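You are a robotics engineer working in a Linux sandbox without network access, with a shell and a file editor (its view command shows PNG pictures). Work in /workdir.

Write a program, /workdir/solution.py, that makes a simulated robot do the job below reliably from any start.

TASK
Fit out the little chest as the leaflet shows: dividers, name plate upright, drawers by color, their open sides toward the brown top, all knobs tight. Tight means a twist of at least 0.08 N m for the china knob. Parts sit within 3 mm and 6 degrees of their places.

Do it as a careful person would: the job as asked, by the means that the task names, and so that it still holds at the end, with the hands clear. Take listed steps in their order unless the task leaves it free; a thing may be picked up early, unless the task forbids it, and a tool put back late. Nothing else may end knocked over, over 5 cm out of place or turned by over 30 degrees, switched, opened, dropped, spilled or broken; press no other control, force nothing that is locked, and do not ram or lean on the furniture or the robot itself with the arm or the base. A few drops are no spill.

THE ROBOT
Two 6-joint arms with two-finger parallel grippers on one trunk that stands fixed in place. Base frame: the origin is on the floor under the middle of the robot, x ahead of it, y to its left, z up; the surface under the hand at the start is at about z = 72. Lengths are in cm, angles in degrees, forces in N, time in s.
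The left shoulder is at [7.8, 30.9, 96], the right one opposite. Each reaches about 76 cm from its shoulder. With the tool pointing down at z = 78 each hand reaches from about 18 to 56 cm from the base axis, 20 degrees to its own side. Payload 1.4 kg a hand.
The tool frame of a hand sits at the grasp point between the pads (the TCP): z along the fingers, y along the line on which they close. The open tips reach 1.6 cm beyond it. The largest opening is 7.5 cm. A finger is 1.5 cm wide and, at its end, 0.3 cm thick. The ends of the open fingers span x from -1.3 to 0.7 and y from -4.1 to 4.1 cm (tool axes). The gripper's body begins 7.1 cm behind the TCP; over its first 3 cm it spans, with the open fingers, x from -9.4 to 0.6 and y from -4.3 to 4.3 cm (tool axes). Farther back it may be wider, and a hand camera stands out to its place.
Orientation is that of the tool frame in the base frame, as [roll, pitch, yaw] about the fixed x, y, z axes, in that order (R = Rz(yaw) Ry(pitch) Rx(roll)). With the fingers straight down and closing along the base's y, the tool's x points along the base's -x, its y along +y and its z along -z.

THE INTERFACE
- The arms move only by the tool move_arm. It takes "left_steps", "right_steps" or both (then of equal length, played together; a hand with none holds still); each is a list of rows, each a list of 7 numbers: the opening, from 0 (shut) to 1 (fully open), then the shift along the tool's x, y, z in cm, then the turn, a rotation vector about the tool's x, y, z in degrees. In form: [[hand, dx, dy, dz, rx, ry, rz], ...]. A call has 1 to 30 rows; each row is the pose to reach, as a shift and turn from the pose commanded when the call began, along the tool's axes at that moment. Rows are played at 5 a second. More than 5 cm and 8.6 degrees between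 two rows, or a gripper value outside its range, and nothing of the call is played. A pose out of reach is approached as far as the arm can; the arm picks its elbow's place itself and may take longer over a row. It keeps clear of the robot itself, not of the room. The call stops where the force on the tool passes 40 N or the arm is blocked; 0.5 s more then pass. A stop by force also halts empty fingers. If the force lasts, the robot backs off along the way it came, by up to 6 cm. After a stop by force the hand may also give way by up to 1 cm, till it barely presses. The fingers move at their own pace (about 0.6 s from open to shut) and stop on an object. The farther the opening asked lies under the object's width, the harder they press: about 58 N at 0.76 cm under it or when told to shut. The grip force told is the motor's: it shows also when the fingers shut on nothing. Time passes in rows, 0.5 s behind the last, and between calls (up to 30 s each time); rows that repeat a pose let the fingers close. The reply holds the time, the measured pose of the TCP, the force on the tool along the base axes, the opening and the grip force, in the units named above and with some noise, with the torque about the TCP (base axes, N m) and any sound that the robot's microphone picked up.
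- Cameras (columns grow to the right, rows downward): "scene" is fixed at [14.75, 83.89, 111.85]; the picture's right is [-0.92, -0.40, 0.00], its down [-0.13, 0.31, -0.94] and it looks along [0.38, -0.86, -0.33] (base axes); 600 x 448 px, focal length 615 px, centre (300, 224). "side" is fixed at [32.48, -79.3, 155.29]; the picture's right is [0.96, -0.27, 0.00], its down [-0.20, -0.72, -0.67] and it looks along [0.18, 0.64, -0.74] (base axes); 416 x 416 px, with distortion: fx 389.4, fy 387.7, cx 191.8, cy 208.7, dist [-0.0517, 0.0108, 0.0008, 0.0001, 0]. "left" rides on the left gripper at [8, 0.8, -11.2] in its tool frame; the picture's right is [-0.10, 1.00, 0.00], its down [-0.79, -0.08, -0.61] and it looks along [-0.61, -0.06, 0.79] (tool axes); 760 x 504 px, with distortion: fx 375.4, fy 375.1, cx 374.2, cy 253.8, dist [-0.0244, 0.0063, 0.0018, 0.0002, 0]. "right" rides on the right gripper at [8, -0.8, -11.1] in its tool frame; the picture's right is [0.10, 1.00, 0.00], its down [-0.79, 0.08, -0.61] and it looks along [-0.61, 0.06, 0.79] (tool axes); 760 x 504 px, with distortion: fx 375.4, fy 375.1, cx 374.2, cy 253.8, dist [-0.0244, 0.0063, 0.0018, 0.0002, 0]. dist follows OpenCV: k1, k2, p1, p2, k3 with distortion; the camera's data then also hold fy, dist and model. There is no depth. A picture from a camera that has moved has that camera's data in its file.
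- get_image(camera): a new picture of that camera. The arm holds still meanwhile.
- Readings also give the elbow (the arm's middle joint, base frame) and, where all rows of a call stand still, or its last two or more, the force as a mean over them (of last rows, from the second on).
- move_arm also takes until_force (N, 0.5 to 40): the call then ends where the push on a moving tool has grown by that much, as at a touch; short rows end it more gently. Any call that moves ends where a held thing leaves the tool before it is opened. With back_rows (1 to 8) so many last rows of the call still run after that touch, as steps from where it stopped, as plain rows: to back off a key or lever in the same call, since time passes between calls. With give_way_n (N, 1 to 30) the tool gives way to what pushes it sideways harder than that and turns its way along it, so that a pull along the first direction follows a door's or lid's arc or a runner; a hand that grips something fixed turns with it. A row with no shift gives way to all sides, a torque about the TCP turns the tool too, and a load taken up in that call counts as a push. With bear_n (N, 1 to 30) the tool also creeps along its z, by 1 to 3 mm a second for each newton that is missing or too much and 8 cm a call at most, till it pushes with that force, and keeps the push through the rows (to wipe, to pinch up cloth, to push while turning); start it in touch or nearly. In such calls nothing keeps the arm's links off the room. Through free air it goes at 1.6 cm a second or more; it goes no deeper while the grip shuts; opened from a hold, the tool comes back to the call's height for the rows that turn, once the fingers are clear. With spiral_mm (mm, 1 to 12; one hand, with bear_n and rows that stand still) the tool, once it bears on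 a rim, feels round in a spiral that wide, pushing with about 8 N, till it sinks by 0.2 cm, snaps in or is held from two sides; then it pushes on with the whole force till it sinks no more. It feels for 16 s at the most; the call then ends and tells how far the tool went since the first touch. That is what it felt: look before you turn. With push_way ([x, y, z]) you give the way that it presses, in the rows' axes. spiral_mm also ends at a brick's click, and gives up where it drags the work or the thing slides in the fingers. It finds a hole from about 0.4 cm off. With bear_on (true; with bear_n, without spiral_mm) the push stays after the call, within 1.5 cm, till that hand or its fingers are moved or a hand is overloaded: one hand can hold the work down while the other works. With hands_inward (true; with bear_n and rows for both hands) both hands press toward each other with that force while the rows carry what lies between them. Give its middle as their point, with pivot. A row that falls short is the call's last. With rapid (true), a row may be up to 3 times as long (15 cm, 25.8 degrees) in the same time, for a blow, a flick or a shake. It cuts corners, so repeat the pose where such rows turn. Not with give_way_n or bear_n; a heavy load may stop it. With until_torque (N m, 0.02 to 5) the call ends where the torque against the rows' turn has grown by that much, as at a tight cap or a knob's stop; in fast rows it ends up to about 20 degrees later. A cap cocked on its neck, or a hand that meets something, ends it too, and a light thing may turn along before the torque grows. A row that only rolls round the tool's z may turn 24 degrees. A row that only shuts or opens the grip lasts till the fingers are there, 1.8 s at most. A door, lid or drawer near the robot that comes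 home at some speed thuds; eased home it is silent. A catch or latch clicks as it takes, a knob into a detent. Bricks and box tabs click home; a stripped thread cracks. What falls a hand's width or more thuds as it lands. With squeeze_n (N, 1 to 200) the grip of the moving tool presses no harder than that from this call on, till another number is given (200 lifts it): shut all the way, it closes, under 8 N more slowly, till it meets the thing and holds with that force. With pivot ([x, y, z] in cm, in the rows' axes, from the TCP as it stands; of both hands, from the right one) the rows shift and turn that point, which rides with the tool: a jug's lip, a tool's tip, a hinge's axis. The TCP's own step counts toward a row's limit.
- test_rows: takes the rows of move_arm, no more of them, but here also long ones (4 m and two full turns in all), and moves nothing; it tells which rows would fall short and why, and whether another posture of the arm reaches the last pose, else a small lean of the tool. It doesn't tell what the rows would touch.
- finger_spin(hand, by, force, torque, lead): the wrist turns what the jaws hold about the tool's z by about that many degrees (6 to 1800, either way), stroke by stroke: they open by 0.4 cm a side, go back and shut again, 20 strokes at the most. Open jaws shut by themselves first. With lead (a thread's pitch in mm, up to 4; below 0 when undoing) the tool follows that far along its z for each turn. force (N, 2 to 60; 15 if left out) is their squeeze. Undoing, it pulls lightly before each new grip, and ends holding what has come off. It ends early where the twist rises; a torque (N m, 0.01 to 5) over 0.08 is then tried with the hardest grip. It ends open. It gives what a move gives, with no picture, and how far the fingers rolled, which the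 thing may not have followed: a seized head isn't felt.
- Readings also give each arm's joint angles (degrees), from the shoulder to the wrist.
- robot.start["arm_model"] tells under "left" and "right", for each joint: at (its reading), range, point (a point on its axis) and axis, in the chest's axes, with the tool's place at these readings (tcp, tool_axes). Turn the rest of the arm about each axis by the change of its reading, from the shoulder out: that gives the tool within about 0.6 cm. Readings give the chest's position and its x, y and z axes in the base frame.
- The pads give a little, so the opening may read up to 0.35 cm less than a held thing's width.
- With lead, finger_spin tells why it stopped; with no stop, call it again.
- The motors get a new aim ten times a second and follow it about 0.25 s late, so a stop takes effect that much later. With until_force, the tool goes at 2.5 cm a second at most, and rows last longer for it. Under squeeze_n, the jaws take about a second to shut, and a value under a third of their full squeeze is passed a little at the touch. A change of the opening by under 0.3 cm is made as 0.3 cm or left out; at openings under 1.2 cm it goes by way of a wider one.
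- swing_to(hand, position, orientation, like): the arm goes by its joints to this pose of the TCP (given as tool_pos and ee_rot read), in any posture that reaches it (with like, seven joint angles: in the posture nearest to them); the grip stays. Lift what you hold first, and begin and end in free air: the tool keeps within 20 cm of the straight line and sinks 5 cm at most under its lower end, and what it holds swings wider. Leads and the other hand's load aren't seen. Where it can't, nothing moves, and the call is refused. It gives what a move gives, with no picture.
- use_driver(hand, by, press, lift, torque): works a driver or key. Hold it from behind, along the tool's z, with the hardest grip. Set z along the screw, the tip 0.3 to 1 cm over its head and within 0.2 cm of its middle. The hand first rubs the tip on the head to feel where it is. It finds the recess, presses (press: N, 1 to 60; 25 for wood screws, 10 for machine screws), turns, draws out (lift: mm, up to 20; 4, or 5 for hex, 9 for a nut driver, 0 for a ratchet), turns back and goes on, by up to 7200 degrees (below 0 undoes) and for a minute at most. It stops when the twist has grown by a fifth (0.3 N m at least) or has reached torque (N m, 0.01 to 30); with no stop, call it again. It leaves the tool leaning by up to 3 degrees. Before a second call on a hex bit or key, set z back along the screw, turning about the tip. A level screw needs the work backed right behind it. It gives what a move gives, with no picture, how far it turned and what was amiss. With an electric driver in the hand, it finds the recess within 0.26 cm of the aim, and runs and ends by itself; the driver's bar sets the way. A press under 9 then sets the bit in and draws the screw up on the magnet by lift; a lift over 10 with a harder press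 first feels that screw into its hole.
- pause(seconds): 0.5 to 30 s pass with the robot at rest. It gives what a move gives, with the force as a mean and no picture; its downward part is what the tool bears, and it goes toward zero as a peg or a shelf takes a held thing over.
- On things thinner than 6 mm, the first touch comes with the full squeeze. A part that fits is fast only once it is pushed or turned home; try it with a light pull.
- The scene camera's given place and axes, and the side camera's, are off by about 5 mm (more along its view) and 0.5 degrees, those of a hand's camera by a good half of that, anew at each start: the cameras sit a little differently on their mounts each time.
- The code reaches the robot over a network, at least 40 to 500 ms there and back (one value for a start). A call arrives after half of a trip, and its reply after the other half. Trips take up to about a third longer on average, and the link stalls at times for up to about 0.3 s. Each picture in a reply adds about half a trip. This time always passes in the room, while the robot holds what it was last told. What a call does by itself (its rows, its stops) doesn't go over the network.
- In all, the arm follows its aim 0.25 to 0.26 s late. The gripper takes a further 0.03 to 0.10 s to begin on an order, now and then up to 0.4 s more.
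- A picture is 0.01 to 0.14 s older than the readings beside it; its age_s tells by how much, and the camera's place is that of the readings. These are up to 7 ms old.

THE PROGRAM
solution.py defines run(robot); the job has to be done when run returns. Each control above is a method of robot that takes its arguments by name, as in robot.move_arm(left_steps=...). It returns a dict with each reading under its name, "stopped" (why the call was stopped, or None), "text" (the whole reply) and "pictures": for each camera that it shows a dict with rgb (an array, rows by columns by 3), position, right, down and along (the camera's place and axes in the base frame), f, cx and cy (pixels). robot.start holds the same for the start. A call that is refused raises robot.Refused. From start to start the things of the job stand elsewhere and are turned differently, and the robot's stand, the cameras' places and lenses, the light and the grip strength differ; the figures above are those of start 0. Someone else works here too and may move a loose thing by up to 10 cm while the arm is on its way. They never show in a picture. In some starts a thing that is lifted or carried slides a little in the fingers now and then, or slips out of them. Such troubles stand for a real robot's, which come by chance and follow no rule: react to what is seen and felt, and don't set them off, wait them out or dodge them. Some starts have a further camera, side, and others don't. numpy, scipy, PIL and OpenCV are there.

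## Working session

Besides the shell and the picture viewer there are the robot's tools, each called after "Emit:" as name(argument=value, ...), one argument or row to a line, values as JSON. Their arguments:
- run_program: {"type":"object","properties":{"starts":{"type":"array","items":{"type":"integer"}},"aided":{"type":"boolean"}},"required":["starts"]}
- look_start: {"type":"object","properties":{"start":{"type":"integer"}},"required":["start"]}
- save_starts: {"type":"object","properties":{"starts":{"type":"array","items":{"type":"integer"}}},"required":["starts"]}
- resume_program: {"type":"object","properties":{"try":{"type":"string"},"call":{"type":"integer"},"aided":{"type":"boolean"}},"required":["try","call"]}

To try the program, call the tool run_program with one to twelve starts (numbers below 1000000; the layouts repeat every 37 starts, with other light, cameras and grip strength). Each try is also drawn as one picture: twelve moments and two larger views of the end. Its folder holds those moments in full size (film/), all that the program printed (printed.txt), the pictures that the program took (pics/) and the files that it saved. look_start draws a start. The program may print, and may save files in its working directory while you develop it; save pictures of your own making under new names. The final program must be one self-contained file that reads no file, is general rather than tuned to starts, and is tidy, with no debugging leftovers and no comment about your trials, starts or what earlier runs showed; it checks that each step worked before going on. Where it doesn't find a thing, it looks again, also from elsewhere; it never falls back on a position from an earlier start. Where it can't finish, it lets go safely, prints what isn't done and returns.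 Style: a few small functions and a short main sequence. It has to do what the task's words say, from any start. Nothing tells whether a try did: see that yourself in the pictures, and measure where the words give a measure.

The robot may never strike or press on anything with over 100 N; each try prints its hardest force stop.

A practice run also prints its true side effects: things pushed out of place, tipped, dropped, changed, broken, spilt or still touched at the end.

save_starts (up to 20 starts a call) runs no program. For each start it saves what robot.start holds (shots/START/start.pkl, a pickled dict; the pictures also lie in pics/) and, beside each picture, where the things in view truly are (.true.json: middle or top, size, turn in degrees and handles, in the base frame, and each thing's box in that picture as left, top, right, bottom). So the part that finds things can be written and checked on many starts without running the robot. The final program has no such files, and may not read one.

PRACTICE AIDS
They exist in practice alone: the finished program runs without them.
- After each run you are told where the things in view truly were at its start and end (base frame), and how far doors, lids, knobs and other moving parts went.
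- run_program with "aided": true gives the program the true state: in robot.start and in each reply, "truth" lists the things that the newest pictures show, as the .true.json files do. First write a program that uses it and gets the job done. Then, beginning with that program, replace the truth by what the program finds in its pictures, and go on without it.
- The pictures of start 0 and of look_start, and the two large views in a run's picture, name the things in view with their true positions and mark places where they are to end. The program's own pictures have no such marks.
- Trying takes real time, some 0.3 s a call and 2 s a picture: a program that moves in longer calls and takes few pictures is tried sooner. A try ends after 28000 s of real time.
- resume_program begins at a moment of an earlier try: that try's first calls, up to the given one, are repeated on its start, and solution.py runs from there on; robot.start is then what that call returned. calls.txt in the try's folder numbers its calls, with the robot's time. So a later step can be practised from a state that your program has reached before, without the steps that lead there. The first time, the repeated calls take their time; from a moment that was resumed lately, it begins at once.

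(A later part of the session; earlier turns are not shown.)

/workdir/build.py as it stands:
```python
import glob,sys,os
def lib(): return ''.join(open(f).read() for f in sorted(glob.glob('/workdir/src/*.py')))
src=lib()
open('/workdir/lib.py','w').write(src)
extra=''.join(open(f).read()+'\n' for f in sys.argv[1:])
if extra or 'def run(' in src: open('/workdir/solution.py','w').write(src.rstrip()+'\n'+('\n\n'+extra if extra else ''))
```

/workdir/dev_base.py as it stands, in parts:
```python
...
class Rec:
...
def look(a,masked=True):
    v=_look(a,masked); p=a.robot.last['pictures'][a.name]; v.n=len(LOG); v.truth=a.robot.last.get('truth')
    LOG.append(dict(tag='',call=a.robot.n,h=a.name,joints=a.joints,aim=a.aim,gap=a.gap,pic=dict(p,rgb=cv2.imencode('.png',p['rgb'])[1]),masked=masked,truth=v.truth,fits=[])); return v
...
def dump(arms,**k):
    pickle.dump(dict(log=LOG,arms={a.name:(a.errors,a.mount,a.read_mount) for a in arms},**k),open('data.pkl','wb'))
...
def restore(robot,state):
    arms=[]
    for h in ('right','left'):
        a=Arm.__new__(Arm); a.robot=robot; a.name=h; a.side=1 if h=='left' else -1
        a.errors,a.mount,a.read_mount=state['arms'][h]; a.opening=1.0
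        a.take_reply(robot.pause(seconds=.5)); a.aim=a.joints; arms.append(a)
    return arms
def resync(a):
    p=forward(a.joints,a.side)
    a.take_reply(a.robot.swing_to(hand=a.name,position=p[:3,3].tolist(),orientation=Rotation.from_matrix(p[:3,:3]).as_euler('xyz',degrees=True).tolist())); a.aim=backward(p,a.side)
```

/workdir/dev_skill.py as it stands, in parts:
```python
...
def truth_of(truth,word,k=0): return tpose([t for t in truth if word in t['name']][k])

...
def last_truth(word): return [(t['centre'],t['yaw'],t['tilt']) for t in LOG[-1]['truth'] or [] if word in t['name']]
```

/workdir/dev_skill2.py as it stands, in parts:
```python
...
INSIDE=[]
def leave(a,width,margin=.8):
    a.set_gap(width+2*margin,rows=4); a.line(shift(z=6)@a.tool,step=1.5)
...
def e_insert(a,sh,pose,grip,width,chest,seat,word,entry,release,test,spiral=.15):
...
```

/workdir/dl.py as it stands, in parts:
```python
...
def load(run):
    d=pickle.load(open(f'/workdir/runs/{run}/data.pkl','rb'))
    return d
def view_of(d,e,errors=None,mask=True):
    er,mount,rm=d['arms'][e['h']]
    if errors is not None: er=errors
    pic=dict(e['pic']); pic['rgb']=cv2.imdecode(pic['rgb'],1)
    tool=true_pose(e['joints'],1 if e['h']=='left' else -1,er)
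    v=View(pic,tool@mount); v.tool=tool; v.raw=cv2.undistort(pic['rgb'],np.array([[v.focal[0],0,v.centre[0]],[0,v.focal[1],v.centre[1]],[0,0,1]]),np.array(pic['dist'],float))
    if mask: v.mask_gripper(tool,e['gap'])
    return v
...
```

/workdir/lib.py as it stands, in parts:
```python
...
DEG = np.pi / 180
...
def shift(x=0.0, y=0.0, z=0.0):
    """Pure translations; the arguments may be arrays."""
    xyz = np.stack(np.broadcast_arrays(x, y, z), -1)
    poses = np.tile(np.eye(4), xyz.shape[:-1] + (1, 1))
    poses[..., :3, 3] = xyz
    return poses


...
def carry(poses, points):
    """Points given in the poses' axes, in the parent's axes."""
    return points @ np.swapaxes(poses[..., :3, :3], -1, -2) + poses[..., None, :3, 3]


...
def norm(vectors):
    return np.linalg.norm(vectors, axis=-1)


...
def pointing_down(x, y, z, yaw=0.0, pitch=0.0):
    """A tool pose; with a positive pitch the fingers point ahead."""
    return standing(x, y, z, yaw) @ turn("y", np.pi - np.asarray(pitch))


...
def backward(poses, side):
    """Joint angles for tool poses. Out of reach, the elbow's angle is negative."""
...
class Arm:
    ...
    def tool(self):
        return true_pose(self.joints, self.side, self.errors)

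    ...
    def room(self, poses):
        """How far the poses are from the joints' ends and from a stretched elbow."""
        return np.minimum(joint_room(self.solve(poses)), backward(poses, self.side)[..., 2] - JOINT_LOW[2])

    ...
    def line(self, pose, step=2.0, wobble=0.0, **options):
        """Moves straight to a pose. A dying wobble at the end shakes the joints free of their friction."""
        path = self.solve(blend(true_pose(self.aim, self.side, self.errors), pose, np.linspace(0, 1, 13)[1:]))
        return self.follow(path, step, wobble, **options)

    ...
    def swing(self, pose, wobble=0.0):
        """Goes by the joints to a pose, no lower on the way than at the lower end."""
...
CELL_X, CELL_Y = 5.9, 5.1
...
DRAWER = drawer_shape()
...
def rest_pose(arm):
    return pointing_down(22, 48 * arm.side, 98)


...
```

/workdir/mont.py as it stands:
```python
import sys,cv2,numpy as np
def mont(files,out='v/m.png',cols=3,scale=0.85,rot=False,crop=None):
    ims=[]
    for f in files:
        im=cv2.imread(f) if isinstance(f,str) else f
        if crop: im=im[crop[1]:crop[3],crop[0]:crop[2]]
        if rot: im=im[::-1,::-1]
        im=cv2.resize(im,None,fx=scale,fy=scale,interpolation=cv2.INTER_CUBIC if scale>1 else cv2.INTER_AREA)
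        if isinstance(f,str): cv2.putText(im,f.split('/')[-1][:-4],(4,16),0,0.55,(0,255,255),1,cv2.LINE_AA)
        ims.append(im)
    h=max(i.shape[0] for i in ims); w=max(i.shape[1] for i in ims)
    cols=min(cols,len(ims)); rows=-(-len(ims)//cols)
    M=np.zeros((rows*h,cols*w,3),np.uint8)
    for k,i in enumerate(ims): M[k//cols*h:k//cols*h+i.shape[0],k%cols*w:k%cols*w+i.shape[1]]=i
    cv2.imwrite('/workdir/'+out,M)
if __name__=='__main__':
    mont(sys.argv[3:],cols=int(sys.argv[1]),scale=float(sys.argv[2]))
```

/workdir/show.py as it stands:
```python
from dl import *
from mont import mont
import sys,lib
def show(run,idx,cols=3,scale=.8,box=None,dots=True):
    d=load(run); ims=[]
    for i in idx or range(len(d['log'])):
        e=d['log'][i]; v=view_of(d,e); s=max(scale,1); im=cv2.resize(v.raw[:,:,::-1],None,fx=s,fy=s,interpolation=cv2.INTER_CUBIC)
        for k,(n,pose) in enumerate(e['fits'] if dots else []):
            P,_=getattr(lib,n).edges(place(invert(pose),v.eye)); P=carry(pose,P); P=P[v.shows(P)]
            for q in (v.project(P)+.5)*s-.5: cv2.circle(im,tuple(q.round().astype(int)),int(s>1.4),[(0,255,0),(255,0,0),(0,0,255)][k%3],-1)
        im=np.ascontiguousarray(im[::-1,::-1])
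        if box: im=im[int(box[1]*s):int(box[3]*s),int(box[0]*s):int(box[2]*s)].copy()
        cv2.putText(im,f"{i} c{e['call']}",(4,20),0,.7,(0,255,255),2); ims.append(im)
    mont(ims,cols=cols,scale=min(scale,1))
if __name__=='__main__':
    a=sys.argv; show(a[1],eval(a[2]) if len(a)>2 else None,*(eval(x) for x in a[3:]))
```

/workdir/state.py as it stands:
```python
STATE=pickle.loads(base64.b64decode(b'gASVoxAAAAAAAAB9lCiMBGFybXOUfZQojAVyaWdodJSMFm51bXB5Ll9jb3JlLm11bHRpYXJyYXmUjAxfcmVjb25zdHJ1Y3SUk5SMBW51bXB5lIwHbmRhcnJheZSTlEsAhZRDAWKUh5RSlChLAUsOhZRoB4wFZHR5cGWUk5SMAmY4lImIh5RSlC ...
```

Emit:
resume_program(
  try="016_start26",
  call=159,
  aided=true,
)

```text
start 26: the program ran to its end; ended at 399 s after 324 calls; force stops 0; side effects: none; picture: runs/020_start26/film.png
truly, at the start (base frame, cm): little chest frame middle [33.4, 7.1, 74.9], turned 6.0 degrees; long divider middle [47.7, -21.5, 75.1], turned -90.0 degrees; short divider middle [38.0, -25.0, 75.1], turned 0.0 degrees; short divider middle [38.0, -30.3, 75.1], turned 0.0 degrees; name plate middle [22.0, -36.2, 72.5], turned -160.0 degrees; red mini drawer middle [32.5, 35.0, 76.0], turned -92.0 degrees; yellow mini drawer middle [43.5, 42.3, 76.0], turned -152.0 degrees; green mini drawer middle [19.2, 43.1, 76.0], turned 152.0 degrees; pink mini drawer middle [37.9, 23.9, 75.1], turned 124.0 degrees; teal mini drawer middle [32.7, 43.2, 76.0], turned -71.0 degrees; grey mini drawer middle [28.6, 23.4, 75.1], turned -115.0 degrees; china knob middle [39.8, -7.3, 73.2], turned -22.0 degrees; china knob middle [41.5, -18.8, 74.1], turned 0.0 degrees; china knob middle [32.6, -5.2, 73.2], turned -15.0 degrees; china knob middle [34.5, -18.8, 74.1], turned 0.0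 degrees; china knob middle [23.7, -4.0, 73.1], turned 56.0 degrees
truly, at the end (base frame, cm): little chest frame middle [33.4, 7.0, 74.9], turned 6.0 degrees; long divider middle [33.5, 6.3, 74.8], turned 6.0 degrees; short divider middle [36.5, 6.6, 74.8], turned 96.0 degrees; short divider middle [30.6, 5.9, 74.8], turned 96.0 degrees; name plate middle [22.0, -36.2, 72.5], turned -160.0 degrees; red mini drawer middle [32.5, 35.0, 76.0], turned -92.0 degrees; yellow mini drawer middle [43.5, 42.3, 76.0], turned -152.0 degrees; green mini drawer middle [19.2, 43.1, 76.0], turned 152.0 degrees; pink mini drawer middle [37.9, 23.9, 75.1], turned 124.0 degrees; teal mini drawer middle [32.7, 43.2, 76.0], turned -71.0 degrees; grey mini drawer middle [28.6, 23.4, 75.1], turned -115.0 degrees; china knob middle [39.8, -7.3, 73.2], turned -22.0 degrees; china knob middle [41.7, -18.7, 74.1], turned -1.0 degrees; china knob middle [32.6, -5.2, 73.2], turned -15.0 degrees; china knob middle [34.7, -18.7, 74.1], turned -1.0 degrees; china knob middle [23.7, -4.0, 73.1], turned 56.0 degrees
```

```bash
cd /workdir && cat > k4.py <<'EOF'
from lib import *
import pickle,collections
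np.set_printoptions(precision=2,suppress=True,linewidth=200)
A=pickle.load(open('runs/020_start26/keep.pkl','rb'))
print(collections.Counter(d[1] for d in A))
D=[d for d in A if 'body' in d[1] and d[3]>0 and d[2]<2]
P=np.array([shift(d[2])@d[0] for d in D]); print(len(P))
F=np.array([shift(1.5+k)@d[0] for d in A if d[3]>3 for k in (0,2)])
def clear(v,P):
    box=v[:4]; S=v[4:].reshape(-1,4)
    c=carry(P,S[:,:3])
    o=np.stack([c[...,0]-box[0],abs(c[...,1])-box[1],np.maximum(box[2]-c[...,2],c[...,2]-box[3])],-1)
    return (norm(np.maximum(o,0))+np.minimum(o.max(-1),0)-S[:,3]).min(-1)
v0=np.array([17,42,80,86, 0,3,0,2, 0,-3,0,2, -1,4,-8,2, -1,-4,-8,2, -8,3,-8,2, -8,-3,-8,2, 8,-.8,-11,2, -4.4,0,-16,4])
best=None
rng=np.random.default_rng(0)
for i in range(30):
    r=least_squares(lambda v:np.r_[clear(v,P),np.minimum(clear(v,F),0),(v-v0)*.1],v0+rng.normal(size=len(v0))*(i>0)*1.,loss='soft_l1',f_scale=.3)
    if best is None or r.cost<best.cost: best=r
print(best.x[:4],best.x[4:].reshape(-1,4)); c=clear(best.x,P)
print(np.percentile(c,[0,5,25,50,75,95,100]))
for p,e in zip(P,c):
    if abs(e)>.8: print(p[:3,3],backward(p,-1)/DEG,round(e,2))
EOF
python k4.py
```

```text
Counter({"the arm would meet the robot's body": 257, 'free': 43, 'joint 6 at its end (1 is at the shoulder)': 14, 'joint 4 at its end (1 is at the shoulder)': 6})
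257
[25.64 56.58 83.32 87.51] [[ -0.86  -0.41   1.88  -1.  ]
 [ -0.36  -3.1    9.61  -1.03]
 [ -1.73   3.2   -7.65  -1.76]
 [  0.43  -5.45  -8.16  -1.8 ]
 [ -5.1    0.02  -4.68  -0.85]
 [ -4.32   0.35  -9.5   -1.41]
 [  4.98  -0.1  -11.28  -1.66]
 [ -0.23  -0.06 -14.85   0.2 ]]
[-1.62 -0.46 -0.1   0.11  0.48  1.41  3.99]
[ 29.6  -25.54  77.82] [ 45.47  23.47 149.2   -6.14  37.91 -88.16] 1.39
[ 20.3  -38.77  83.84] [-29.73  -8.13 131.42  60.1  -12.57 -74.83] 2.19
[18.5  13.01 75.36] [ 62.99  45.48  87.67  33.4  -14.46  84.18] 1.19
[ 25.3  -31.35  74.36] [ -3.78  11.88 143.7   14.62  12.04  52.09] 1.02
[ 17.2  -24.06  90.26] [ 40.28 -45.83 136.4   70.07   3.66 -22.09] 2.3
[ 14.2  -43.99  81.78] [-64.79   9.09 124.41  56.44  -8.97 -15.16] -0.96
[ 15.4  -28.65  97.13] [ -5.72 -27.53 114.54  97.21  -1.88  23.2 ] 1.03
[24.3   6.78 74.85] [ 73.81  60.01  59.57  66.73  19.08 -26.82] 0.84
[ 27.3  -33.11  75.16] [ -2.17  10.21 144.24   8.9   18.12  43.3 ] 1.06
[ 21.4  -32.12  81.98] [ -8.61 -24.57 147.75  39.17  -6.12 -20.97] 1.39
[ 17.8  -34.24  83.35] [-20.43  -8.27 134.83  58.51  -7.98 -29.76] 1.27
[24.5  -2.48 78.41] [ 57.86  41.56  82.01  68.83  -9.48 -60.1 ] 0.95
[22.2   2.46 75.04] [66.98 58.69 61.34 74.76 11.92 16.42] 0.83
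[ 29.2  -41.67  79.74] [-31.7    4.39 133.83  19.77 -11.98 -16.05] 0.81
[ 21.5  -25.96  78.3 ] [  2.94   8.93 134.05  48.61   3.75  80.16] 1.16
[ 24.7  -29.27  85.12] [-31.84 -20.09 145.95  43.37 -24.24  65.42] 1.18
[ 15.4  -27.46  90.5 ] [  8.26  -8.2  122.02  84.74  -8.07 -15.58] 1.91
[ 11.4  -37.39  98.2 ] [-26.12 -31.13 114.57  98.89  13.52  -4.92] 3.07
[ 19.4  -33.81  89.58] [-20.47 -33.76 132.61  73.49  10.02  67.71] 1.39
[ 7.6  -6.27 90.35] [ 98.81 -17.26 125.26  49.02  16.6   -6.3 ] 1.4
[ 21.5  -30.    74.89] [ 32.81  39.6  121.9   48.45  19.55 -42.98] -0.83
[ 13.4  -29.81  98.96] [ 23.96 -50.79 116.59  98.38  10.91   4.19] 3.99
[ 20.5  -12.49  87.18] [ 66.45   9.61 110.19  65.67  19.11 -11.81] -1.07
[18.8   1.47 83.24] [66.28 33.89 81.3  77.49 11.67 87.4 ] 2.0
[18.8  12.17 84.15] [68.81 28.57 89.55 37.74 -0.32 46.92] 1.77
[ 21.7  -40.17  85.2 ] [-53.87  -2.46 127.48  54.39 -20.55  11.86] 1.08
[ 26.1  -32.62  74.27] [-32.09  28.87 128.52  37.85 -14.62  88.09] 1.39
[ 19.6  -20.44  79.89] [ 34.34  18.47 120.42  55.78  -1.98  -4.54] 1.04
[ 21.4  -32.22  83.37] [ 12.51 -10.66 137.44  53.32   7.2  -51.49] 0.85
[19.6   1.61 84.8 ] [ 62.66  29.7   83.71  77.74   6.41 100.83] 1.16
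[20.4   4.32 78.39] [ 54.32  32.74 101.65  29.34 -26.92  11.6 ] 0.81
[11.4  -1.73 92.52] [ 81.44  -3.5  106.27  72.09  17.66 110.9 ] 1.45
[ 18.6  -13.91  87.22] [ 46.44  -2.63 118.51  62.05  -0.62  23.83] -1.03
[ 10.4  -42.95  92.26] [ -60.49  -31.93  125.9    87.87   -5.92 -103.  ] 1.63
[ 20.   -37.22  75.74] [-32.89  28.39 121.93  47.26  -2.46  10.75] 1.25
[ 16.4  -22.88  73.77] [ -1.13  37.27 130.32  36.75 -23.12  11.21] -1.62
[ 14.9  -42.5   79.91] [-51.16  23.83 117.38  61.25  -0.05 -12.08] 0.85
[ 21.1  -32.2   81.32] [ -9.02   4.11 129.91  51.76  -1.74  -4.11] 1.81
[ 17.7  -33.62  90.54] [ -8.87 -26.58 127.38  84.13  -8.68 -79.9 ] 2.25
[19.6  -8.97 79.59] [ 58.74  22.2  109.94  58.72  16.77  76.31] -0.99
[ 24.   -41.16  73.75] [-43.39  21.57 133.17  25.24  -0.7   66.91] 0.88
[ 27.5  -44.12  75.44] [-52.59  20.54 135.8   17.93 -14.96  98.65] 1.29
[ 22.9  -22.63  84.84] [ 50.22  -1.81 129.94  57.87  16.14 -59.59] 1.17
[29.5  -0.79 76.34] [ 65.78  31.23 121.5    4.33  18.66 -97.97] 1.52
[ 20.8  -37.4   78.83] [-15.06   8.47 132.7   47.41  -2.28 -64.23] 0.87
[ 16.5  -26.94  96.79] [-14.12 -20.53 114.78 101.03  -6.36  57.4 ] 1.52
[ 24.   -34.16  74.31] [-32.9   22.89 133.65  31.5   -7.79  67.39] 1.13
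[25.6  13.44 73.8 ] [  67.76   57.79   60.05   62.59   -8.62 -105.46] 0.91
```

```bash
cd /workdir && cat > k5.py <<'EOF'
from lib import *
import pickle,collections
np.set_printoptions(precision=2,suppress=True,linewidth=200)
A=pickle.load(open('runs/020_start26/keep.pkl','rb'))
D=[d for d in A if 'body' in d[1] and d[3]>0 and d[2]<2]
P=np.array([shift(d[2]-.4)@d[0] for d in D]); print(len(P))
F=np.array([shift(1.5+k)@d[0] for d in A if d[3]>3 for k in (0,2)])
def seg(a,b,n=8): return np.linspace(a,b,n)
def pts(w):
    fx,fy,bx,by,cx,cy,cz0,cz1,bx2,wr=w
    L=[]
    for s in (-1,1):
        L+=[seg((0.6,s*fy,1.6),(fx,s*by,-7.1)),seg((-.5,s*fy,1.6),(bx,s*by,-7.1)),seg((fx,s*by,-7.1),(fx,s*by,-12),4),seg((bx,s*by,-7.1),(bx2,s*by,-12),4),seg((cx,s*cy-.8,cz0),(cx,s*cy-.8,cz1),4),seg((fx,s*by,-7.1),(bx,s*by,-7.1),3)]
    L+=[seg((-4.4+wr*np.cos(a),wr*np.sin(a),-12),(-4.4+wr*np.cos(a),wr*np.sin(a),-20),4) for a in np.arange(8)*np.pi/4]
    return np.vstack(L)
def clear(v,P):
    box=v[:5]; c=carry(P,pts(v[5:]))
    o=np.stack([c[...,0]-box[0],abs(c[...,1])-box[1],np.maximum(box[2]-c[...,2],c[...,2]-box[3])],-1)
    return (norm(np.maximum(o,0))+np.minimum(o.max(-1),0)-box[4]).min(-1)
v0=np.array([17,42,80,86,1, .6,4.1,-9.4,4.3,10,2,-9.5,-13,-9.4,3.5])
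best=None
rng=np.random.default_rng(0)
for i in range(30):
    r=least_squares(lambda v:np.r_[clear(v,P),np.minimum(clear(v,F),0),(v-v0)*.2],v0+rng.normal(size=len(v0))*(i>0)*1.,loss='soft_l1',f_scale=.3)
    if best is None or r.cost<best.cost: best=r
print(best.x[:5],best.x[5:]); c=clear(best.x,P)
print(np.percentile(c,[0,5,25,50,75,95,100]))
for p,e in zip(P,c):
    if abs(e)>.8: print(p[:3,3],backward(p,-1)/DEG,round(e,2))
EOF
python k5.py
```

```text
257
[24.4  43.39 90.47 88.02  1.34] [  2.21   7.21  -8.78   8.73   8.07   3.65 -11.58 -15.44  -7.51   6.23]
[-0.11 -0.1  -0.05  0.01  0.14  0.53  6.75]
[ 26.1  -42.5   73.65] [-13.27  25.75 132.66  11.41  30.04  11.81] 0.84
[ 15.   -28.65  97.13] [ -5.88 -28.48 115.02  97.68  -1.87  23.04] 6.13
[ 18.2  -31.64  94.52] [ 43.99 -22.8  126.83  90.67  25.14 -40.41] 2.46
[ 11.   -37.39  98.2 ] [-26.91 -32.03 114.97  99.21  13.55  -5.73] 5.6
[ 13.   -29.81  98.96] [ 25.45 -51.51 116.64  99.33  11.31   5.66] 6.75
[ 10.   -42.95  92.26] [ -62.05  -32.39  126.1    88.28   -5.87 -104.57] 1.3
[ 14.2  -54.49  75.12] [-72.22  16.42 134.45  11.56   8.45  39.57] 1.81
[  7.2  -20.27  94.81] [ 75.01 -13.72 114.9   97.32   5.38  41.74] 1.85
[ 16.8  -23.15  94.47] [ 58.78 -36.65 124.57  94.52  33.77 102.93] 2.86
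[  8.9  -18.45  95.32] [ 38.15 -30.69 122.62  94.96 -11.36  68.44] 4.0
[ 16.1  -26.94  96.79] [-14.48 -21.45 115.36 101.41  -6.27  57.05] 4.6
```

```bash
cd /workdir && sed -i 's/o=np.stack(\[c\[...,0\]-box\[0\],abs(c\[...,1\])-box\[1\],np.maximum(box\[2\]-c\[...,2\],c\[...,2\]-box\[3\])\],-1)/o=np.stack([c[...,0]-box[0],abs(c[...,1])-box[1],np.maximum(ZLO-c[...,2],c[...,2]-box[3])],-1)/; s/^def seg/import sys; ZLO=float(sys.argv[1])\ndef seg/; s/(v-v0)\*.2\]/(v-v0)*np.r_[.1,.1,1,.5,1,np.full(10,.5)]]/; s/range(30)/range(12)/; s/abs(e)>.8/abs(e)>1.5/' k5.py; for z in 60 78 82; do python k5.py $z; done
```

```text
257
[16.06 43.5  80.   86.93 -0.1 ] [  0.66   3.83  -9.42   6.26   9.82  -1.28 -11.74 -12.83   0.66   3.19]
[-3.47 -0.74 -0.17  0.05  0.27  2.56  9.82]
[ 23.1  -27.44  88.23] [ 14.71 -24.64 131.97  57.53   3.24 -12.14] 4.68
[ 15.   -28.65  97.13] [ -5.88 -28.48 115.02  97.68  -1.87  23.04] 8.66
[23.9   6.78 74.85] [ 74.29  59.82  59.97  66.69  19.03 -26.32] -1.56
[ 17.4  -38.57  92.36] [-16.29 -45.89 133.05  76.09   3.59 -65.35] 2.86
[ 18.2  -31.64  94.52] [ 43.99 -22.8  126.83  90.67  25.14 -40.41] 5.49
[ 11.   -37.39  98.2 ] [-26.91 -32.03 114.97  99.21  13.55  -5.73] 8.91
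[ 19.3  -26.26  83.48] [  8.16   1.78 127.91  60.76  -2.68  13.59] 2.08
[ 13.   -29.81  98.96] [ 25.45 -51.51 116.64  99.33  11.31   5.66] 9.82
[ 21.6  -41.45  74.18] [-17.76  13.54 150.4    5.62   6.59 -75.89] -1.55
[11.   -1.73 92.52] [ 82.32  -3.55 106.31  72.39  17.73 111.83] 3.28
[ 10.   -42.95  92.26] [ -62.05  -32.39  126.1    88.28   -5.87 -104.57] 3.8
[ 16.4  -50.05  74.23] [-68.24  14.41 155.83 -16.81   6.59  71.18] -3.47
[ 16.   -22.88  73.77] [ -1.15  37.03 131.29  36.04 -23.12  11.18] -2.43
[ 20.7  -32.2   81.32] [ -9.19   3.31 130.79  51.68  -1.72  -4.28] 3.65
[ 17.3  -33.62  90.54] [ -9.12 -27.63 127.93  84.67  -8.66 -80.15] 2.48
[16.2  -6.94 75.93] [ 45.17  45.06  98.68  63.03 -19.73  55.39] -1.88
[  7.2  -20.27  94.81] [ 75.01 -13.72 114.9   97.32   5.38  41.74] 5.32
[ 16.8  -23.15  94.47] [ 58.78 -36.65 124.57  94.52  33.77 102.93] 5.67
[  8.9  -18.45  95.32] [ 38.15 -30.69 122.62  94.96 -11.36  68.44] 6.66
[ 21.   -33.62  78.09] [ -2.82   0.75 142.55  31.61  10.33   1.36] 1.76
[ 16.1  -26.94  96.79] [-14.48 -21.45 115.36 101.41  -6.27  57.05] 8.41
[ 15.4  -32.69  75.52] [ -0.33  38.94 122.56  53.46  12.42  12.64] -2.2
257
[29.09 62.48 80.   98.25 -9.93] [  2.16   5.09 -10.02  10.47   8.61   3.58 -11.84 -18.01  -7.98   6.15]
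[-0.19 -0.15 -0.07  0.03  0.21  0.76  8.13]
[ 15.   -28.65  97.13] [ -5.88 -28.48 115.02  97.68  -1.87  23.04] 7.17
[ 18.2  -31.64  94.52] [ 43.99 -22.8  126.83  90.67  25.14 -40.41] 3.82
[ 11.   -37.39  98.2 ] [-26.91 -32.03 114.97  99.21  13.55  -5.73] 7.13
[ 13.   -29.81  98.96] [ 25.45 -51.51 116.64  99.33  11.31   5.66] 8.13
[11.   -1.73 92.52] [ 82.32  -3.55 106.31  72.39  17.73 111.83] 1.55
[ 10.   -42.95  92.26] [ -62.05  -32.39  126.1    88.28   -5.87 -104.57] 2.24
[  7.2  -20.27  94.81] [ 75.01 -13.72 114.9   97.32   5.38  41.74] 3.48
[ 16.8  -23.15  94.47] [ 58.78 -36.65 124.57  94.52  33.77 102.93] 4.07
[  8.9  -18.45  95.32] [ 38.15 -30.69 122.62  94.96 -11.36  68.44] 5.13
[ 16.1  -26.94  96.79] [-14.48 -21.45 115.36 101.41  -6.27  57.05] 5.99
257
[24.07 53.24 80.   91.41 -4.46] [  1.5    5.92  -8.82   6.14   7.74   3.92 -17.53 -11.96  -8.03   3.36]
[-0.24 -0.21 -0.08  0.05  0.26  0.95  9.37]
[ 15.   -28.65  97.13] [ -5.88 -28.48 115.02  97.68  -1.87  23.04] 8.54
[ 17.4  -38.57  92.36] [-16.29 -45.89 133.05  76.09   3.59 -65.35] 2.15
[ 18.2  -31.64  94.52] [ 43.99 -22.8  126.83  90.67  25.14 -40.41] 5.07
[ 11.   -37.39  98.2 ] [-26.91 -32.03 114.97  99.21  13.55  -5.73] 8.31
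[ 13.   -29.81  98.96] [ 25.45 -51.51 116.64  99.33  11.31   5.66] 9.37
[11.   -1.73 92.52] [ 82.32  -3.55 106.31  72.39  17.73 111.83] 2.77
[ 10.   -42.95  92.26] [ -62.05  -32.39  126.1    88.28   -5.87 -104.57] 3.61
[ 17.3  -33.62  90.54] [ -9.12 -27.63 127.93  84.67  -8.66 -80.15] 2.6
[  7.2  -20.27  94.81] [ 75.01 -13.72 114.9   97.32   5.38  41.74] 4.63
[ 16.8  -23.15  94.47] [ 58.78 -36.65 124.57  94.52  33.77 102.93] 5.38
[  8.9  -18.45  95.32] [ 38.15 -30.69 122.62  94.96 -11.36  68.44] 6.47
[ 16.1  -26.94  96.79] [-14.48 -21.45 115.36 101.41  -6.27  57.05] 7.22
```

```bash
cd /workdir && cat > e7.py <<'EOF'
def run(robot):
    robot=Rec(robot); arms=restore(robot,STATE); a=arms[0]; resync(a); chest=STATE['chest']; T=STATE['truth']; INSIDE[:]=STATE['inside']
    try:
        a.line(shift(z=6)@a.tool); a.swing(rest_pose(a)); a=arms[1]; resync(a)
        for word,x,y in (('red',-1,1),('pink',-1,-1),('yellow',0,1),('teal',0,-1)):
            pose=truth_of(T,word); seat=shift(x*CELL_X,y*CELL_Y/2,.6)
            g,w=best_grip(a,pose,chest@seat,[(pointing_down(0,0,5.7,y*DEG)@shift(.3),5.7 if y%180 else 4.9) for y in (0,90,180,270)])
            print(word,w,a.room(pose@g)/DEG,a.room(chest@seat@g)/DEG)
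            if min(a.room(pose@g),a.room(chest@seat@g))<0: continue
            j=e_insert(a,DRAWER,pose,g,w,chest,seat,word,4.6,1.2,.5); leave(a,w,.5); a.look(); print(last_truth(word)); chest=j.chest; INSIDE.append((seat,DRAWER.boxes))
        print('calls',robot.n)
    finally: dump(arms,chest=chest,truth=T,inside=INSIDE)
EOF
python build.py dev_base.py state.py dev_skill.py dev_skill2.py e7.py
```

```text
(no output)
```

Emit:
resume_program(
  try="016_start26",
  call=159,
  aided=true,
)

```text
start 26: the program crashed; ended at 304 s after 6 calls; force stops 0; side effects: none; picture: runs/021_start26/film.png
truly, at the start (base frame, cm): little chest frame middle [33.4, 7.1, 74.9], turned 6.0 degrees; long divider middle [47.7, -21.5, 75.1], turned -90.0 degrees; short divider middle [38.0, -25.0, 75.1], turned 0.0 degrees; short divider middle [38.0, -30.3, 75.1], turned 0.0 degrees; name plate middle [22.0, -36.2, 72.5], turned -160.0 degrees; red mini drawer middle [32.5, 35.0, 76.0], turned -92.0 degrees; yellow mini drawer middle [43.5, 42.3, 76.0], turned -152.0 degrees; green mini drawer middle [19.2, 43.1, 76.0], turned 152.0 degrees; pink mini drawer middle [37.9, 23.9, 75.1], turned 124.0 degrees; teal mini drawer middle [32.7, 43.2, 76.0], turned -71.0 degrees; grey mini drawer middle [28.6, 23.4, 75.1], turned -115.0 degrees; china knob middle [39.8, -7.3, 73.2], turned -22.0 degrees; china knob middle [41.5, -18.8, 74.1], turned 0.0 degrees; china knob middle [32.6, -5.2, 73.2], turned -15.0 degrees; china knob middle [34.5, -18.8, 74.1], turned 0.0 degrees; china knob middle [23.7, -4.0, 73.1], turned 56.0 degrees
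truly, at the end (base frame, cm): little chest frame middle [33.4, 7.0, 74.9], turned 6.0 degrees; long divider middle [33.5, 6.3, 74.8], turned 6.0 degrees; short divider middle [36.5, 6.6, 74.8], turned 96.0 degrees; short divider middle [30.6, 5.9, 74.8], turned 96.0 degrees; name plate middle [22.0, -36.2, 72.5], turned -160.0 degrees; red mini drawer middle [32.5, 35.0, 76.0], turned -92.0 degrees; yellow mini drawer middle [43.5, 42.3, 76.0], turned -152.0 degrees; green mini drawer middle [19.2, 43.1, 76.0], turned 152.0 degrees; pink mini drawer middle [37.9, 23.9, 75.1], turned 124.0 degrees; teal mini drawer middle [32.7, 43.2, 76.0], turned -71.0 degrees; grey mini drawer middle [28.6, 23.4, 75.1], turned -115.0 degrees; china knob middle [39.8, -7.3, 73.2], turned -22.0 degrees; china knob middle [41.7, -18.7, 74.1], turned -1.0 degrees; china knob middle [32.6, -5.2, 73.2], turned -15.0 degrees; china knob middle [34.7, -18.7, 74.1], turned -1.0 degrees; china knob middle [23.7, -4.0, 73.1], turned 56.0 degrees
Traceback (most recent call last):
  File "solution.py", line 897, in run
    g,w=best_grip(a,pose,chest@seat,[(pointing_down(0,0,5.7,y*DEG)@shift(.3),5.7 if y%180 else 4.9) for y in (0,90,180,270)])
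        ^^^^^^^^^
NameError: name 'best_grip' is not defined. Did you mean: 'best_fit'?
```

```bash
cd /workdir && cat runs/021_start26/printed.txt
```

```text
Traceback (most recent call last):
  File "solution.py", line 897, in run
    g,w=best_grip(a,pose,chest@seat,[(pointing_down(0,0,5.7,y*DEG)@shift(.3),5.7 if y%180 else 4.9) for y in (0,90,180,270)])
        ^^^^^^^^^
NameError: name 'best_grip' is not defined. Did you mean: 'best_fit'?
```

```bash
cd /workdir && cat >> dev_skill2.py <<'EOF'
def best_grip(a,pose,seatpose,grips):
    return max(grips,key=lambda g:min(a.room(pose@g[0]),a.room(seatpose@g[0]),a.room(shift(z=8)@seatpose@g[0])))
EOF
python build.py dev_base.py state.py dev_skill.py dev_skill2.py e7.py
```

```text
(no output)
```

Emit:
resume_program(
  try="016_start26",
  call=159,
  aided=true,
)

```text
start 26: the program ran to its end; ended at 499 s after 110 calls; force stops 0; side effects: none; picture: runs/022_start26/film.png
truly, at the start (base frame, cm): little chest frame middle [33.4, 7.1, 74.9], turned 6.0 degrees; long divider middle [47.7, -21.5, 75.1], turned -90.0 degrees; short divider middle [38.0, -25.0, 75.1], turned 0.0 degrees; short divider middle [38.0, -30.3, 75.1], turned 0.0 degrees; name plate middle [22.0, -36.2, 72.5], turned -160.0 degrees; red mini drawer middle [32.5, 35.0, 76.0], turned -92.0 degrees; yellow mini drawer middle [43.5, 42.3, 76.0], turned -152.0 degrees; green mini drawer middle [19.2, 43.1, 76.0], turned 152.0 degrees; pink mini drawer middle [37.9, 23.9, 75.1], turned 124.0 degrees; teal mini drawer middle [32.7, 43.2, 76.0], turned -71.0 degrees; grey mini drawer middle [28.6, 23.4, 75.1], turned -115.0 degrees; china knob middle [39.8, -7.3, 73.2], turned -22.0 degrees; china knob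 middle [41.5, -18.8, 74.1], turned 0.0 degrees; china knob middle [32.6, -5.2, 73.2], turned -15.0 degrees; china knob middle [34.5, -18.8, 74.1], turned 0.0 degrees; china knob middle [23.7, -4.0, 73.1], turned 56.0 degrees
truly, at the end (base frame, cm): little chest frame middle [33.3, 7.2, 74.9], turned 5.0 degrees; long divider middle [33.4, 6.5, 74.8], turned 5.0 degrees; short divider middle [36.4, 6.7, 74.8], turned 95.0 degrees; short divider middle [30.4, 6.1, 74.8], turned 95.0 degrees; name plate middle [22.0, -36.2, 72.5], turned -160.0 degrees; red mini drawer middle [26.6, 35.8, 75.3], turned -90.0 degrees; yellow mini drawer middle [33.2, 9.0, 76.0], turned 5.0 degrees; green mini drawer middle [19.2, 43.1, 76.0], turned 152.0 degrees; pink mini drawer middle [27.8, 3.3, 76.0], turned 5.0 degrees; teal mini drawer middle [33.6, 4.0, 76.0], turned 5.0 degrees; grey mini drawer middle [28.6, 23.4, 75.1], turned -115.0 degrees; china knob middle [39.8, -7.3, 73.2], turned -22.0 degrees; china knob middle [41.7, -18.7, 74.1], turned -1.0 degrees; china knob middle [32.6, -5.2, 73.2], turned -15.0 degrees; china knob middle [34.7, -18.7, 74.1], turned -1.0 degrees; china knob middle [23.7, -4.0, 73.1], turned 56.0 degrees
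6 -0.08 -0.17] slip [-0. -0. -0.] mv [0.1 0.1 0.3] [([27.6, 3.2, 81.5], 5.0, 1)] 45
 P1    q 0.00 0.98 [ 0.1   0.11  3.75 -0.06  0.03 -0.03] slip [0. 0. 0.] mv [-0.1 -0.1 -0.2] [([27.8, 3.4, 79.2], 5.0, 1)] 48
 P2    q 0.00 0.98 [ 0.01  0.03  1.61  0.28 -0.   -0.08] slip [0. 0. 0.] mv [ 0. -0.  0.] [([27.8, 3.3, 77.1], 5.0, 0)] 50
[([27.8, 3.4, 76.0], 6.0, 0)]
yellow 5.7 21.610533244085524 51.97253803795263
 see 0.8650059159420825 [-0.39 -0.42  0.23 -0.3   0.01 -0.04]
 see 0.8778005497552773 [-0.02  0.14  0.03 -0.1  -0.   -0.06]
 at [ 0.05 -0.43 -0.52  0.83  0.39  0.02]
 at [-0.02 -0.4   0.01  0.74  0.4  -0.08]
 gap 5.6
 held 0.816581891940817 [ 0.03 -0.01  0.1  -0.24 -0.16 -0.01] gap 5.6
 a     q 0.81 0.90 [ 0.32 -0.09  6.73 -0.19 -0.63  0.63] slip [0.  0.1 0. ] mv [ 0.1 -0.  -0. ] [([33.5, 8.7, 82.1], 6.0, 1)] 69
 b     q 0.80 0.90 [-0.08  0.1   5.89 -0.16  0.25 -0.01] slip [ 0. -0. -0.] mv [0.  0.1 0.2] [([33.1, 8.9, 81.3], 5.0, 1)] 71
 P1    q 0.00 0.91 [ 0.14 -0.15  4.7  -0.19 -0.35  0.01] slip [0. 0. 0.] mv [ 0.1 -0.   0. ] [([33.3, 8.7, 80.1], 5.0, 1)] 74
 a     q 0.94 0.89 [-0.31  0.35  5.16  1.03  0.62  0.04] slip [ 0. -0. -0.] mv [-0.   0.  -0.1] [([32.9, 9.1, 80.6], 5.0, 1)] 76
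 b     q 0.79 0.91 [ 0.05 -0.16  5.96 -0.1   0.04  0.07] slip [ 0. -0. -0.] mv [0.1 0.  0.1] [([33.3, 8.7, 81.4], 5.0, 1)] 78
 P1    q 0.00 0.84 [ 0.1   0.16  3.64  0.02  0.06 -0.  ] slip [0. 0. 0.] mv [-0.1 -0.1 -0.1] [([33.3, 9.0, 79.1], 5.0, 1)] 81
 P2    q 0.00 0.85 [ 0.01  0.05  1.59  0.21 -0.18 -0.21] slip [0. 0. 0.] mv [0.1 0.1 0.1] [([33.2, 8.9, 77.0], 5.0, 0)] 83
[([33.2, 8.9, 76.0], 7.0, 1)]
teal 4.9 31.056270061469903 46.79983143965572
 see 0.8314484982974446 [-0.34  0.35  0.24  0.04  0.24  0.64]
 see 0.8417209799269806 [-0.06  0.07  0.04  0.17  0.34 -0.07]
 at [-0.1   0.39 -0.43 -0.47 -0.62 -0.12]
 at [-0.1   0.44  0.06 -0.47 -0.62 -0.12]
 gap 4.81
 held 0.9135482144019478 [-0.21 -0.    0.06 -0.08  0.71  0.03] gap 4.81
 a     q 0.99 0.83 [ 0.26 -0.69  6.14  4.38 -0.25 -0.34] slip [ 0. -0. -0.] mv [-0.  -0.3 -0.1] [([34.0, 3.6, 82.4], 5.0, 1)] 100
 b     q 1.00 0.81 [-0.15  0.38  6.66 -4.74  0.14 -0.21] slip [ 0. -0. -0.] mv [0.1 0.3 0.1] [([33.5, 4.6, 82.2], 5.0, 5)] 102
 P1    q 0.00 0.78 [ 0.08  0.09  3.88 -0.58  0.01  0.04] slip [0. 0. 0.] mv [-0.1  0.  -0.1] [([33.7, 4.0, 79.4], 5.0, 1)] 105
 P2    q 0.00 0.78 [-0.05  0.08  1.74 -0.16  0.13  0.03] slip [0. 0. 0.] mv [ 0.  -0.  -0.1] [([33.6, 4.0, 77.2], 5.0, 0)] 107
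[([33.6, 4.0, 76.0], 5.0, 1)]
calls 110
```

```bash
cd /workdir && cat runs/022_start26/printed.txt
```

```text
red 4.9 27.050711750302796 54.135533166535865
 see 0.8571011439949269 [-0.25  0.15  0.19  0.03 -0.15 -0.04]
 see 0.2348313318759054 [-0.97 -0.34  0.22  0.13 -0.16  0.95]
 at [-0.3   0.56 -1.03 -0.94  0.38  0.13]
 at [-0.17  1.53  0.2  -3.02  0.39  0.04]
 gap 0.0
 held 0.14284971484111178 [ 0.26  0.    0.79 -0.   -3.34 -0.02] gap 0.0
 a     q 0.18 0.86 [ 0.76  0.05  6.78  0.06 -2.27 -0.44] slip [0.3 0.  0.1] mv [-0.2 -0.2 -0. ] [] 19
 b     q 0.32 0.86 [-0.74  0.02  6.2  -0.04  8.71  0.01] slip [-0.7  0.   0.1] mv [0.1 0.1 0.1] [] 21
 P1    q 0.00 0.79 [-0.15  0.15  3.48  0.13  0.23 -0.07] slip [0. 0. 0.] mv [ 0.1 -0.1 -0. ] [] 24
 P2    q 0.00 0.79 [-0.07 -0.04  1.48 -0.18  0.26 -0.16] slip [0. 0. 0.] mv [-0.  -0.1 -0. ] [] 26
[([26.6, 35.8, 75.3], -90.0, 87)]
pink 5.7 55.14183850414149 50.61728230206227
 see 0.920822334172869 [ 0.18 -0.32  0.1  -0.09 -0.02  0.04]
 see 0.9096245220044041 [-0.03 -0.02  0.01 -0.12  0.05 -0.03]
 at [-0.25 -0.26 -0.44  0.51 -0.42  0.26]
 at [-0.29 -0.3   0.03  0.52 -0.32  0.26]
 gap 5.6
 held 0.8400008199487217 [ 0.05  0.31  0.12  0.27 -0.3  -0.19] gap 5.6
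 a     q 0.82 0.98 [ 0.58 -0.6   6.66 -0.27 -1.15  1.22] slip [0.  0.1 0. ] mv [-0.4  0.2 -0.9] [([28.3, 2.7, 82.1], 7.0, 1)] 43
 b     q 0.76 0.97 [-0.19 -0.08  6.04 -0.16 -0.08 -0.17] slip [-0. -0. -0.] mv [0.1 0.1 0.3] [([27.6, 3.2, 81.5], 5.0, 1)] 45
 P1    q 0.00 0.98 [ 0.1   0.11  3.75 -0.06  0.03 -0.03] slip [0. 0. 0.] mv [-0.1 -0.1 -0.2] [([27.8, 3.4, 79.2], 5.0, 1)] 48
 P2    q 0.00 0.98 [ 0.01  0.03  1.61  0.28 -0.   -0.08] slip [0. 0. 0.] mv [ 0. -0.  0.] [([27.8, 3.3, 77.1], 5.0, 0)] 50
[([27.8, 3.4, 76.0], 6.0, 0)]
yellow 5.7 21.610533244085524 51.97253803795263
 see 0.8650059159420825 [-0.39 -0.42  0.23 -0.3   0.01 -0.04]
 see 0.8778005497552773 [-0.02  0.14  0.03 -0.1  -0.   -0.06]
 at [ 0.05 -0.43 -0.52  0.83  0.39  0.02]
 at [-0.02 -0.4   0.01  0.74  0.4  -0.08]
 gap 5.6
 held 0.816581891940817 [ 0.03 -0.01  0.1  -0.24 -0.16 -0.01] gap 5.6
 a     q 0.81 0.90 [ 0.32 -0.09  6.73 -0.19 -0.63  0.63] slip [0.  0.1 0. ] mv [ 0.1 -0.  -0. ] [([33.5, 8.7, 82.1], 6.0, 1)] 69
 b     q 0.80 0.90 [-0.08  0.1   5.89 -0.16  0.25 -0.01] slip [ 0. -0. -0.] mv [0.  0.1 0.2] [([33.1, 8.9, 81.3], 5.0, 1)] 71
 P1    q 0.00 0.91 [ 0.14 -0.15  4.7  -0.19 -0.35  0.01] slip [0. 0. 0.] mv [ 0.1 -0.   0. ] [([33.3, 8.7, 80.1], 5.0, 1)] 74
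 a     q 0.94 0.89 [-0.31  0.35  5.16  1.03  0.62  0.04] slip [ 0. -0. -0.] mv [-0.   0.  -0.1] [([32.9, 9.1, 80.6], 5.0, 1)] 76
 b     q 0.79 0.91 [ 0.05 -0.16  5.96 -0.1   0.04  0.07] slip [ 0. -0. -0.] mv [0.1 0.  0.1] [([33.3, 8.7, 81.4], 5.0, 1)] 78
 P1    q 0.00 0.84 [ 0.1   0.16  3.64  0.02  0.06 -0.  ] slip [0. 0. 0.] mv [-0.1 -0.1 -0.1] [([33.3, 9.0, 79.1], 5.0, 1)] 81
 P2    q 0.00 0.85 [ 0.01  0.05  1.59  0.21 -0.18 -0.21] slip [0. 0. 0.] mv [0.1 0.1 0.1] [([33.2, 8.9, 77.0], 5.0, 0)] 83
[([33.2, 8.9, 76.0], 7.0, 1)]
teal 4.9 31.056270061469903 46.79983143965572
 see 0.8314484982974446 [-0.34  0.35  0.24  0.04  0.24  0.64]
 see 0.8417209799269806 [-0.06  0.07  0.04  0.17  0.34 -0.07]
 at [-0.1   0.39 -0.43 -0.47 -0.62 -0.12]
 at [-0.1   0.44  0.06 -0.47 -0.62 -0.12]
 gap 4.81
 held 0.9135482144019478 [-0.21 -0.    0.06 -0.08  0.71  0.03] gap 4.81
 a     q 0.99 0.83 [ 0.26 -0.69  6.14  4.38 -0.25 -0.34] slip [ 0. -0. -0.] mv [-0.  -0.3 -0.1] [([34.0, 3.6, 82.4], 5.0, 1)] 100
 b     q 1.00 0.81 [-0.15  0.38  6.66 -4.74  0.14 -0.21] slip [ 0. -0. -0.] mv [0.1 0.3 0.1] [([33.5, 4.6, 82.2], 5.0, 5)] 102
 P1    q 0.00 0.78 [ 0.08  0.09  3.88 -0.58  0.01  0.04] slip [0. 0. 0.] mv [-0.1  0.  -0.1] [([33.7, 4.0, 79.4], 5.0, 1)] 105
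 P2    q 0.00 0.78 [-0.05  0.08  1.74 -0.16  0.13  0.03] slip [0. 0. 0.] mv [ 0.  -0.  -0.1] [([33.6, 4.0, 77.2], 5.0, 0)] 107
[([33.6, 4.0, 76.0], 5.0, 1)]
calls 110
```

View /workdir/runs/022_start26/film.png

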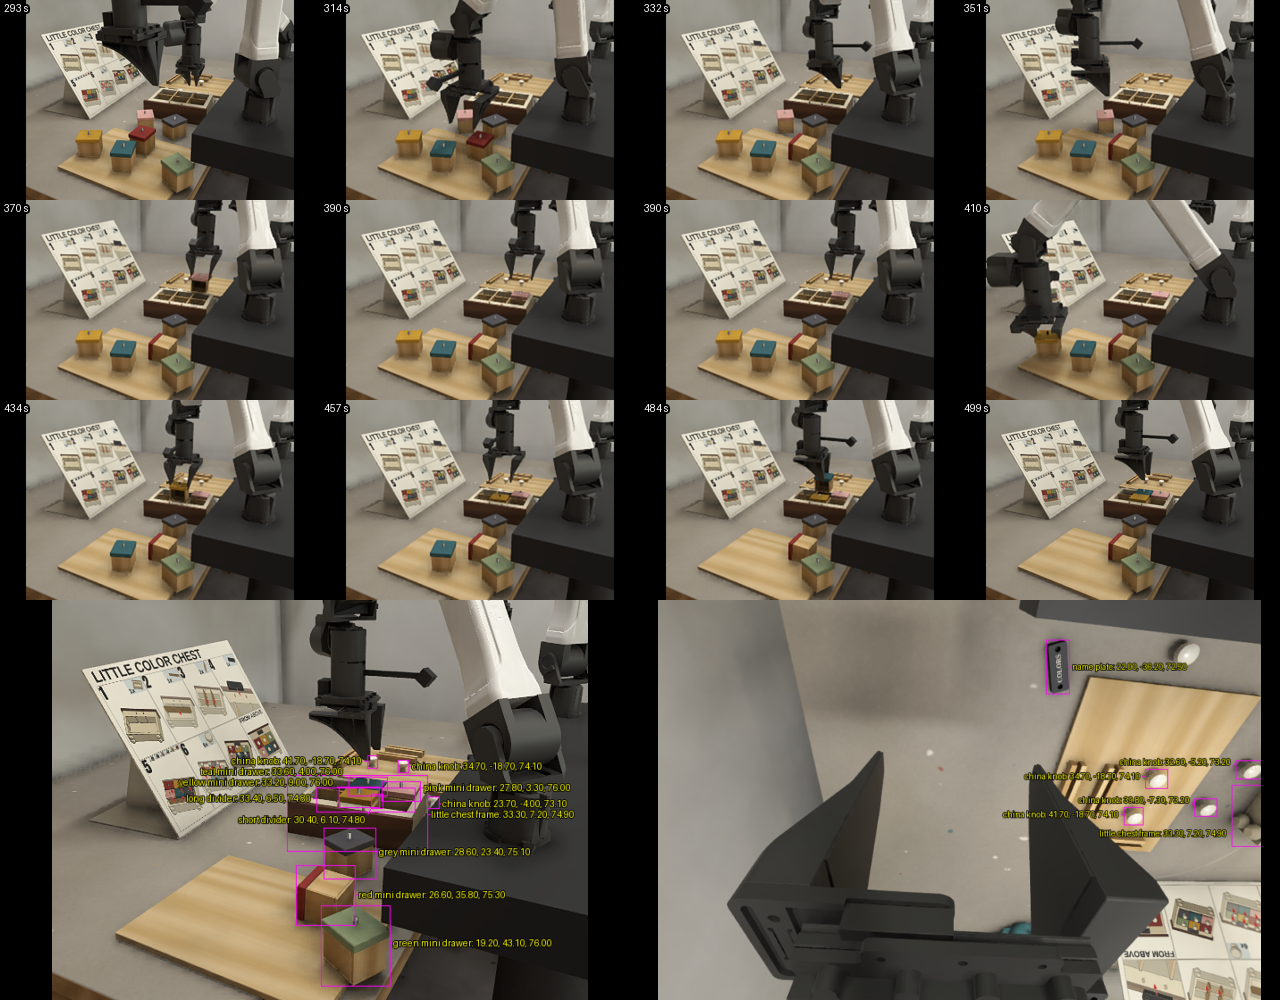

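```bash
cd /workdir && python show.py 022_start26 "[0,1,2,6]" 2 .8; head -20 runs/022_start26/calls.txt >/dev/null; sed -n 160,178p runs/022_start26/calls.txt; python - <<'EOF'
from dl import *
d=load('022_start26')
for e in d['log'][:3]: print(e['call'],[(t['centre'],t['yaw'],t['tilt']) for t in e['truth'] if 'red' in t['name']], view_of(d,e).tool[:3,3])
EOF
```

```text
160 295.2 s pause
161 296.5 s pause
162 297.5 s swing_to
163 298.9 s move_arm
164 302.9 s move_arm
165 304.0 s swing_to
166 307.4 s move_arm
167 308.4 s move_arm
168 308.7 s get_image
169 314.0 s move_arm
170 314.3 s get_image
171 316.0 s move_arm
172 317.0 s move_arm
173 319.2 s move_arm
174 321.0 s move_arm
175 321.3 s get_image
176 325.1 s move_arm
177 326.4 s move_arm
178 326.7 s get_image
9 [([32.5, 35.0, 76.0], -92.0, 0)] [32.68 35.46 85.05]
11 [([27.0, 35.6, 76.0], -91.0, 0)] [32.48 35.57 81.74]
16 [([26.6, 35.8, 75.3], -90.0, 87)] [32.7  36.48 85.69]
```

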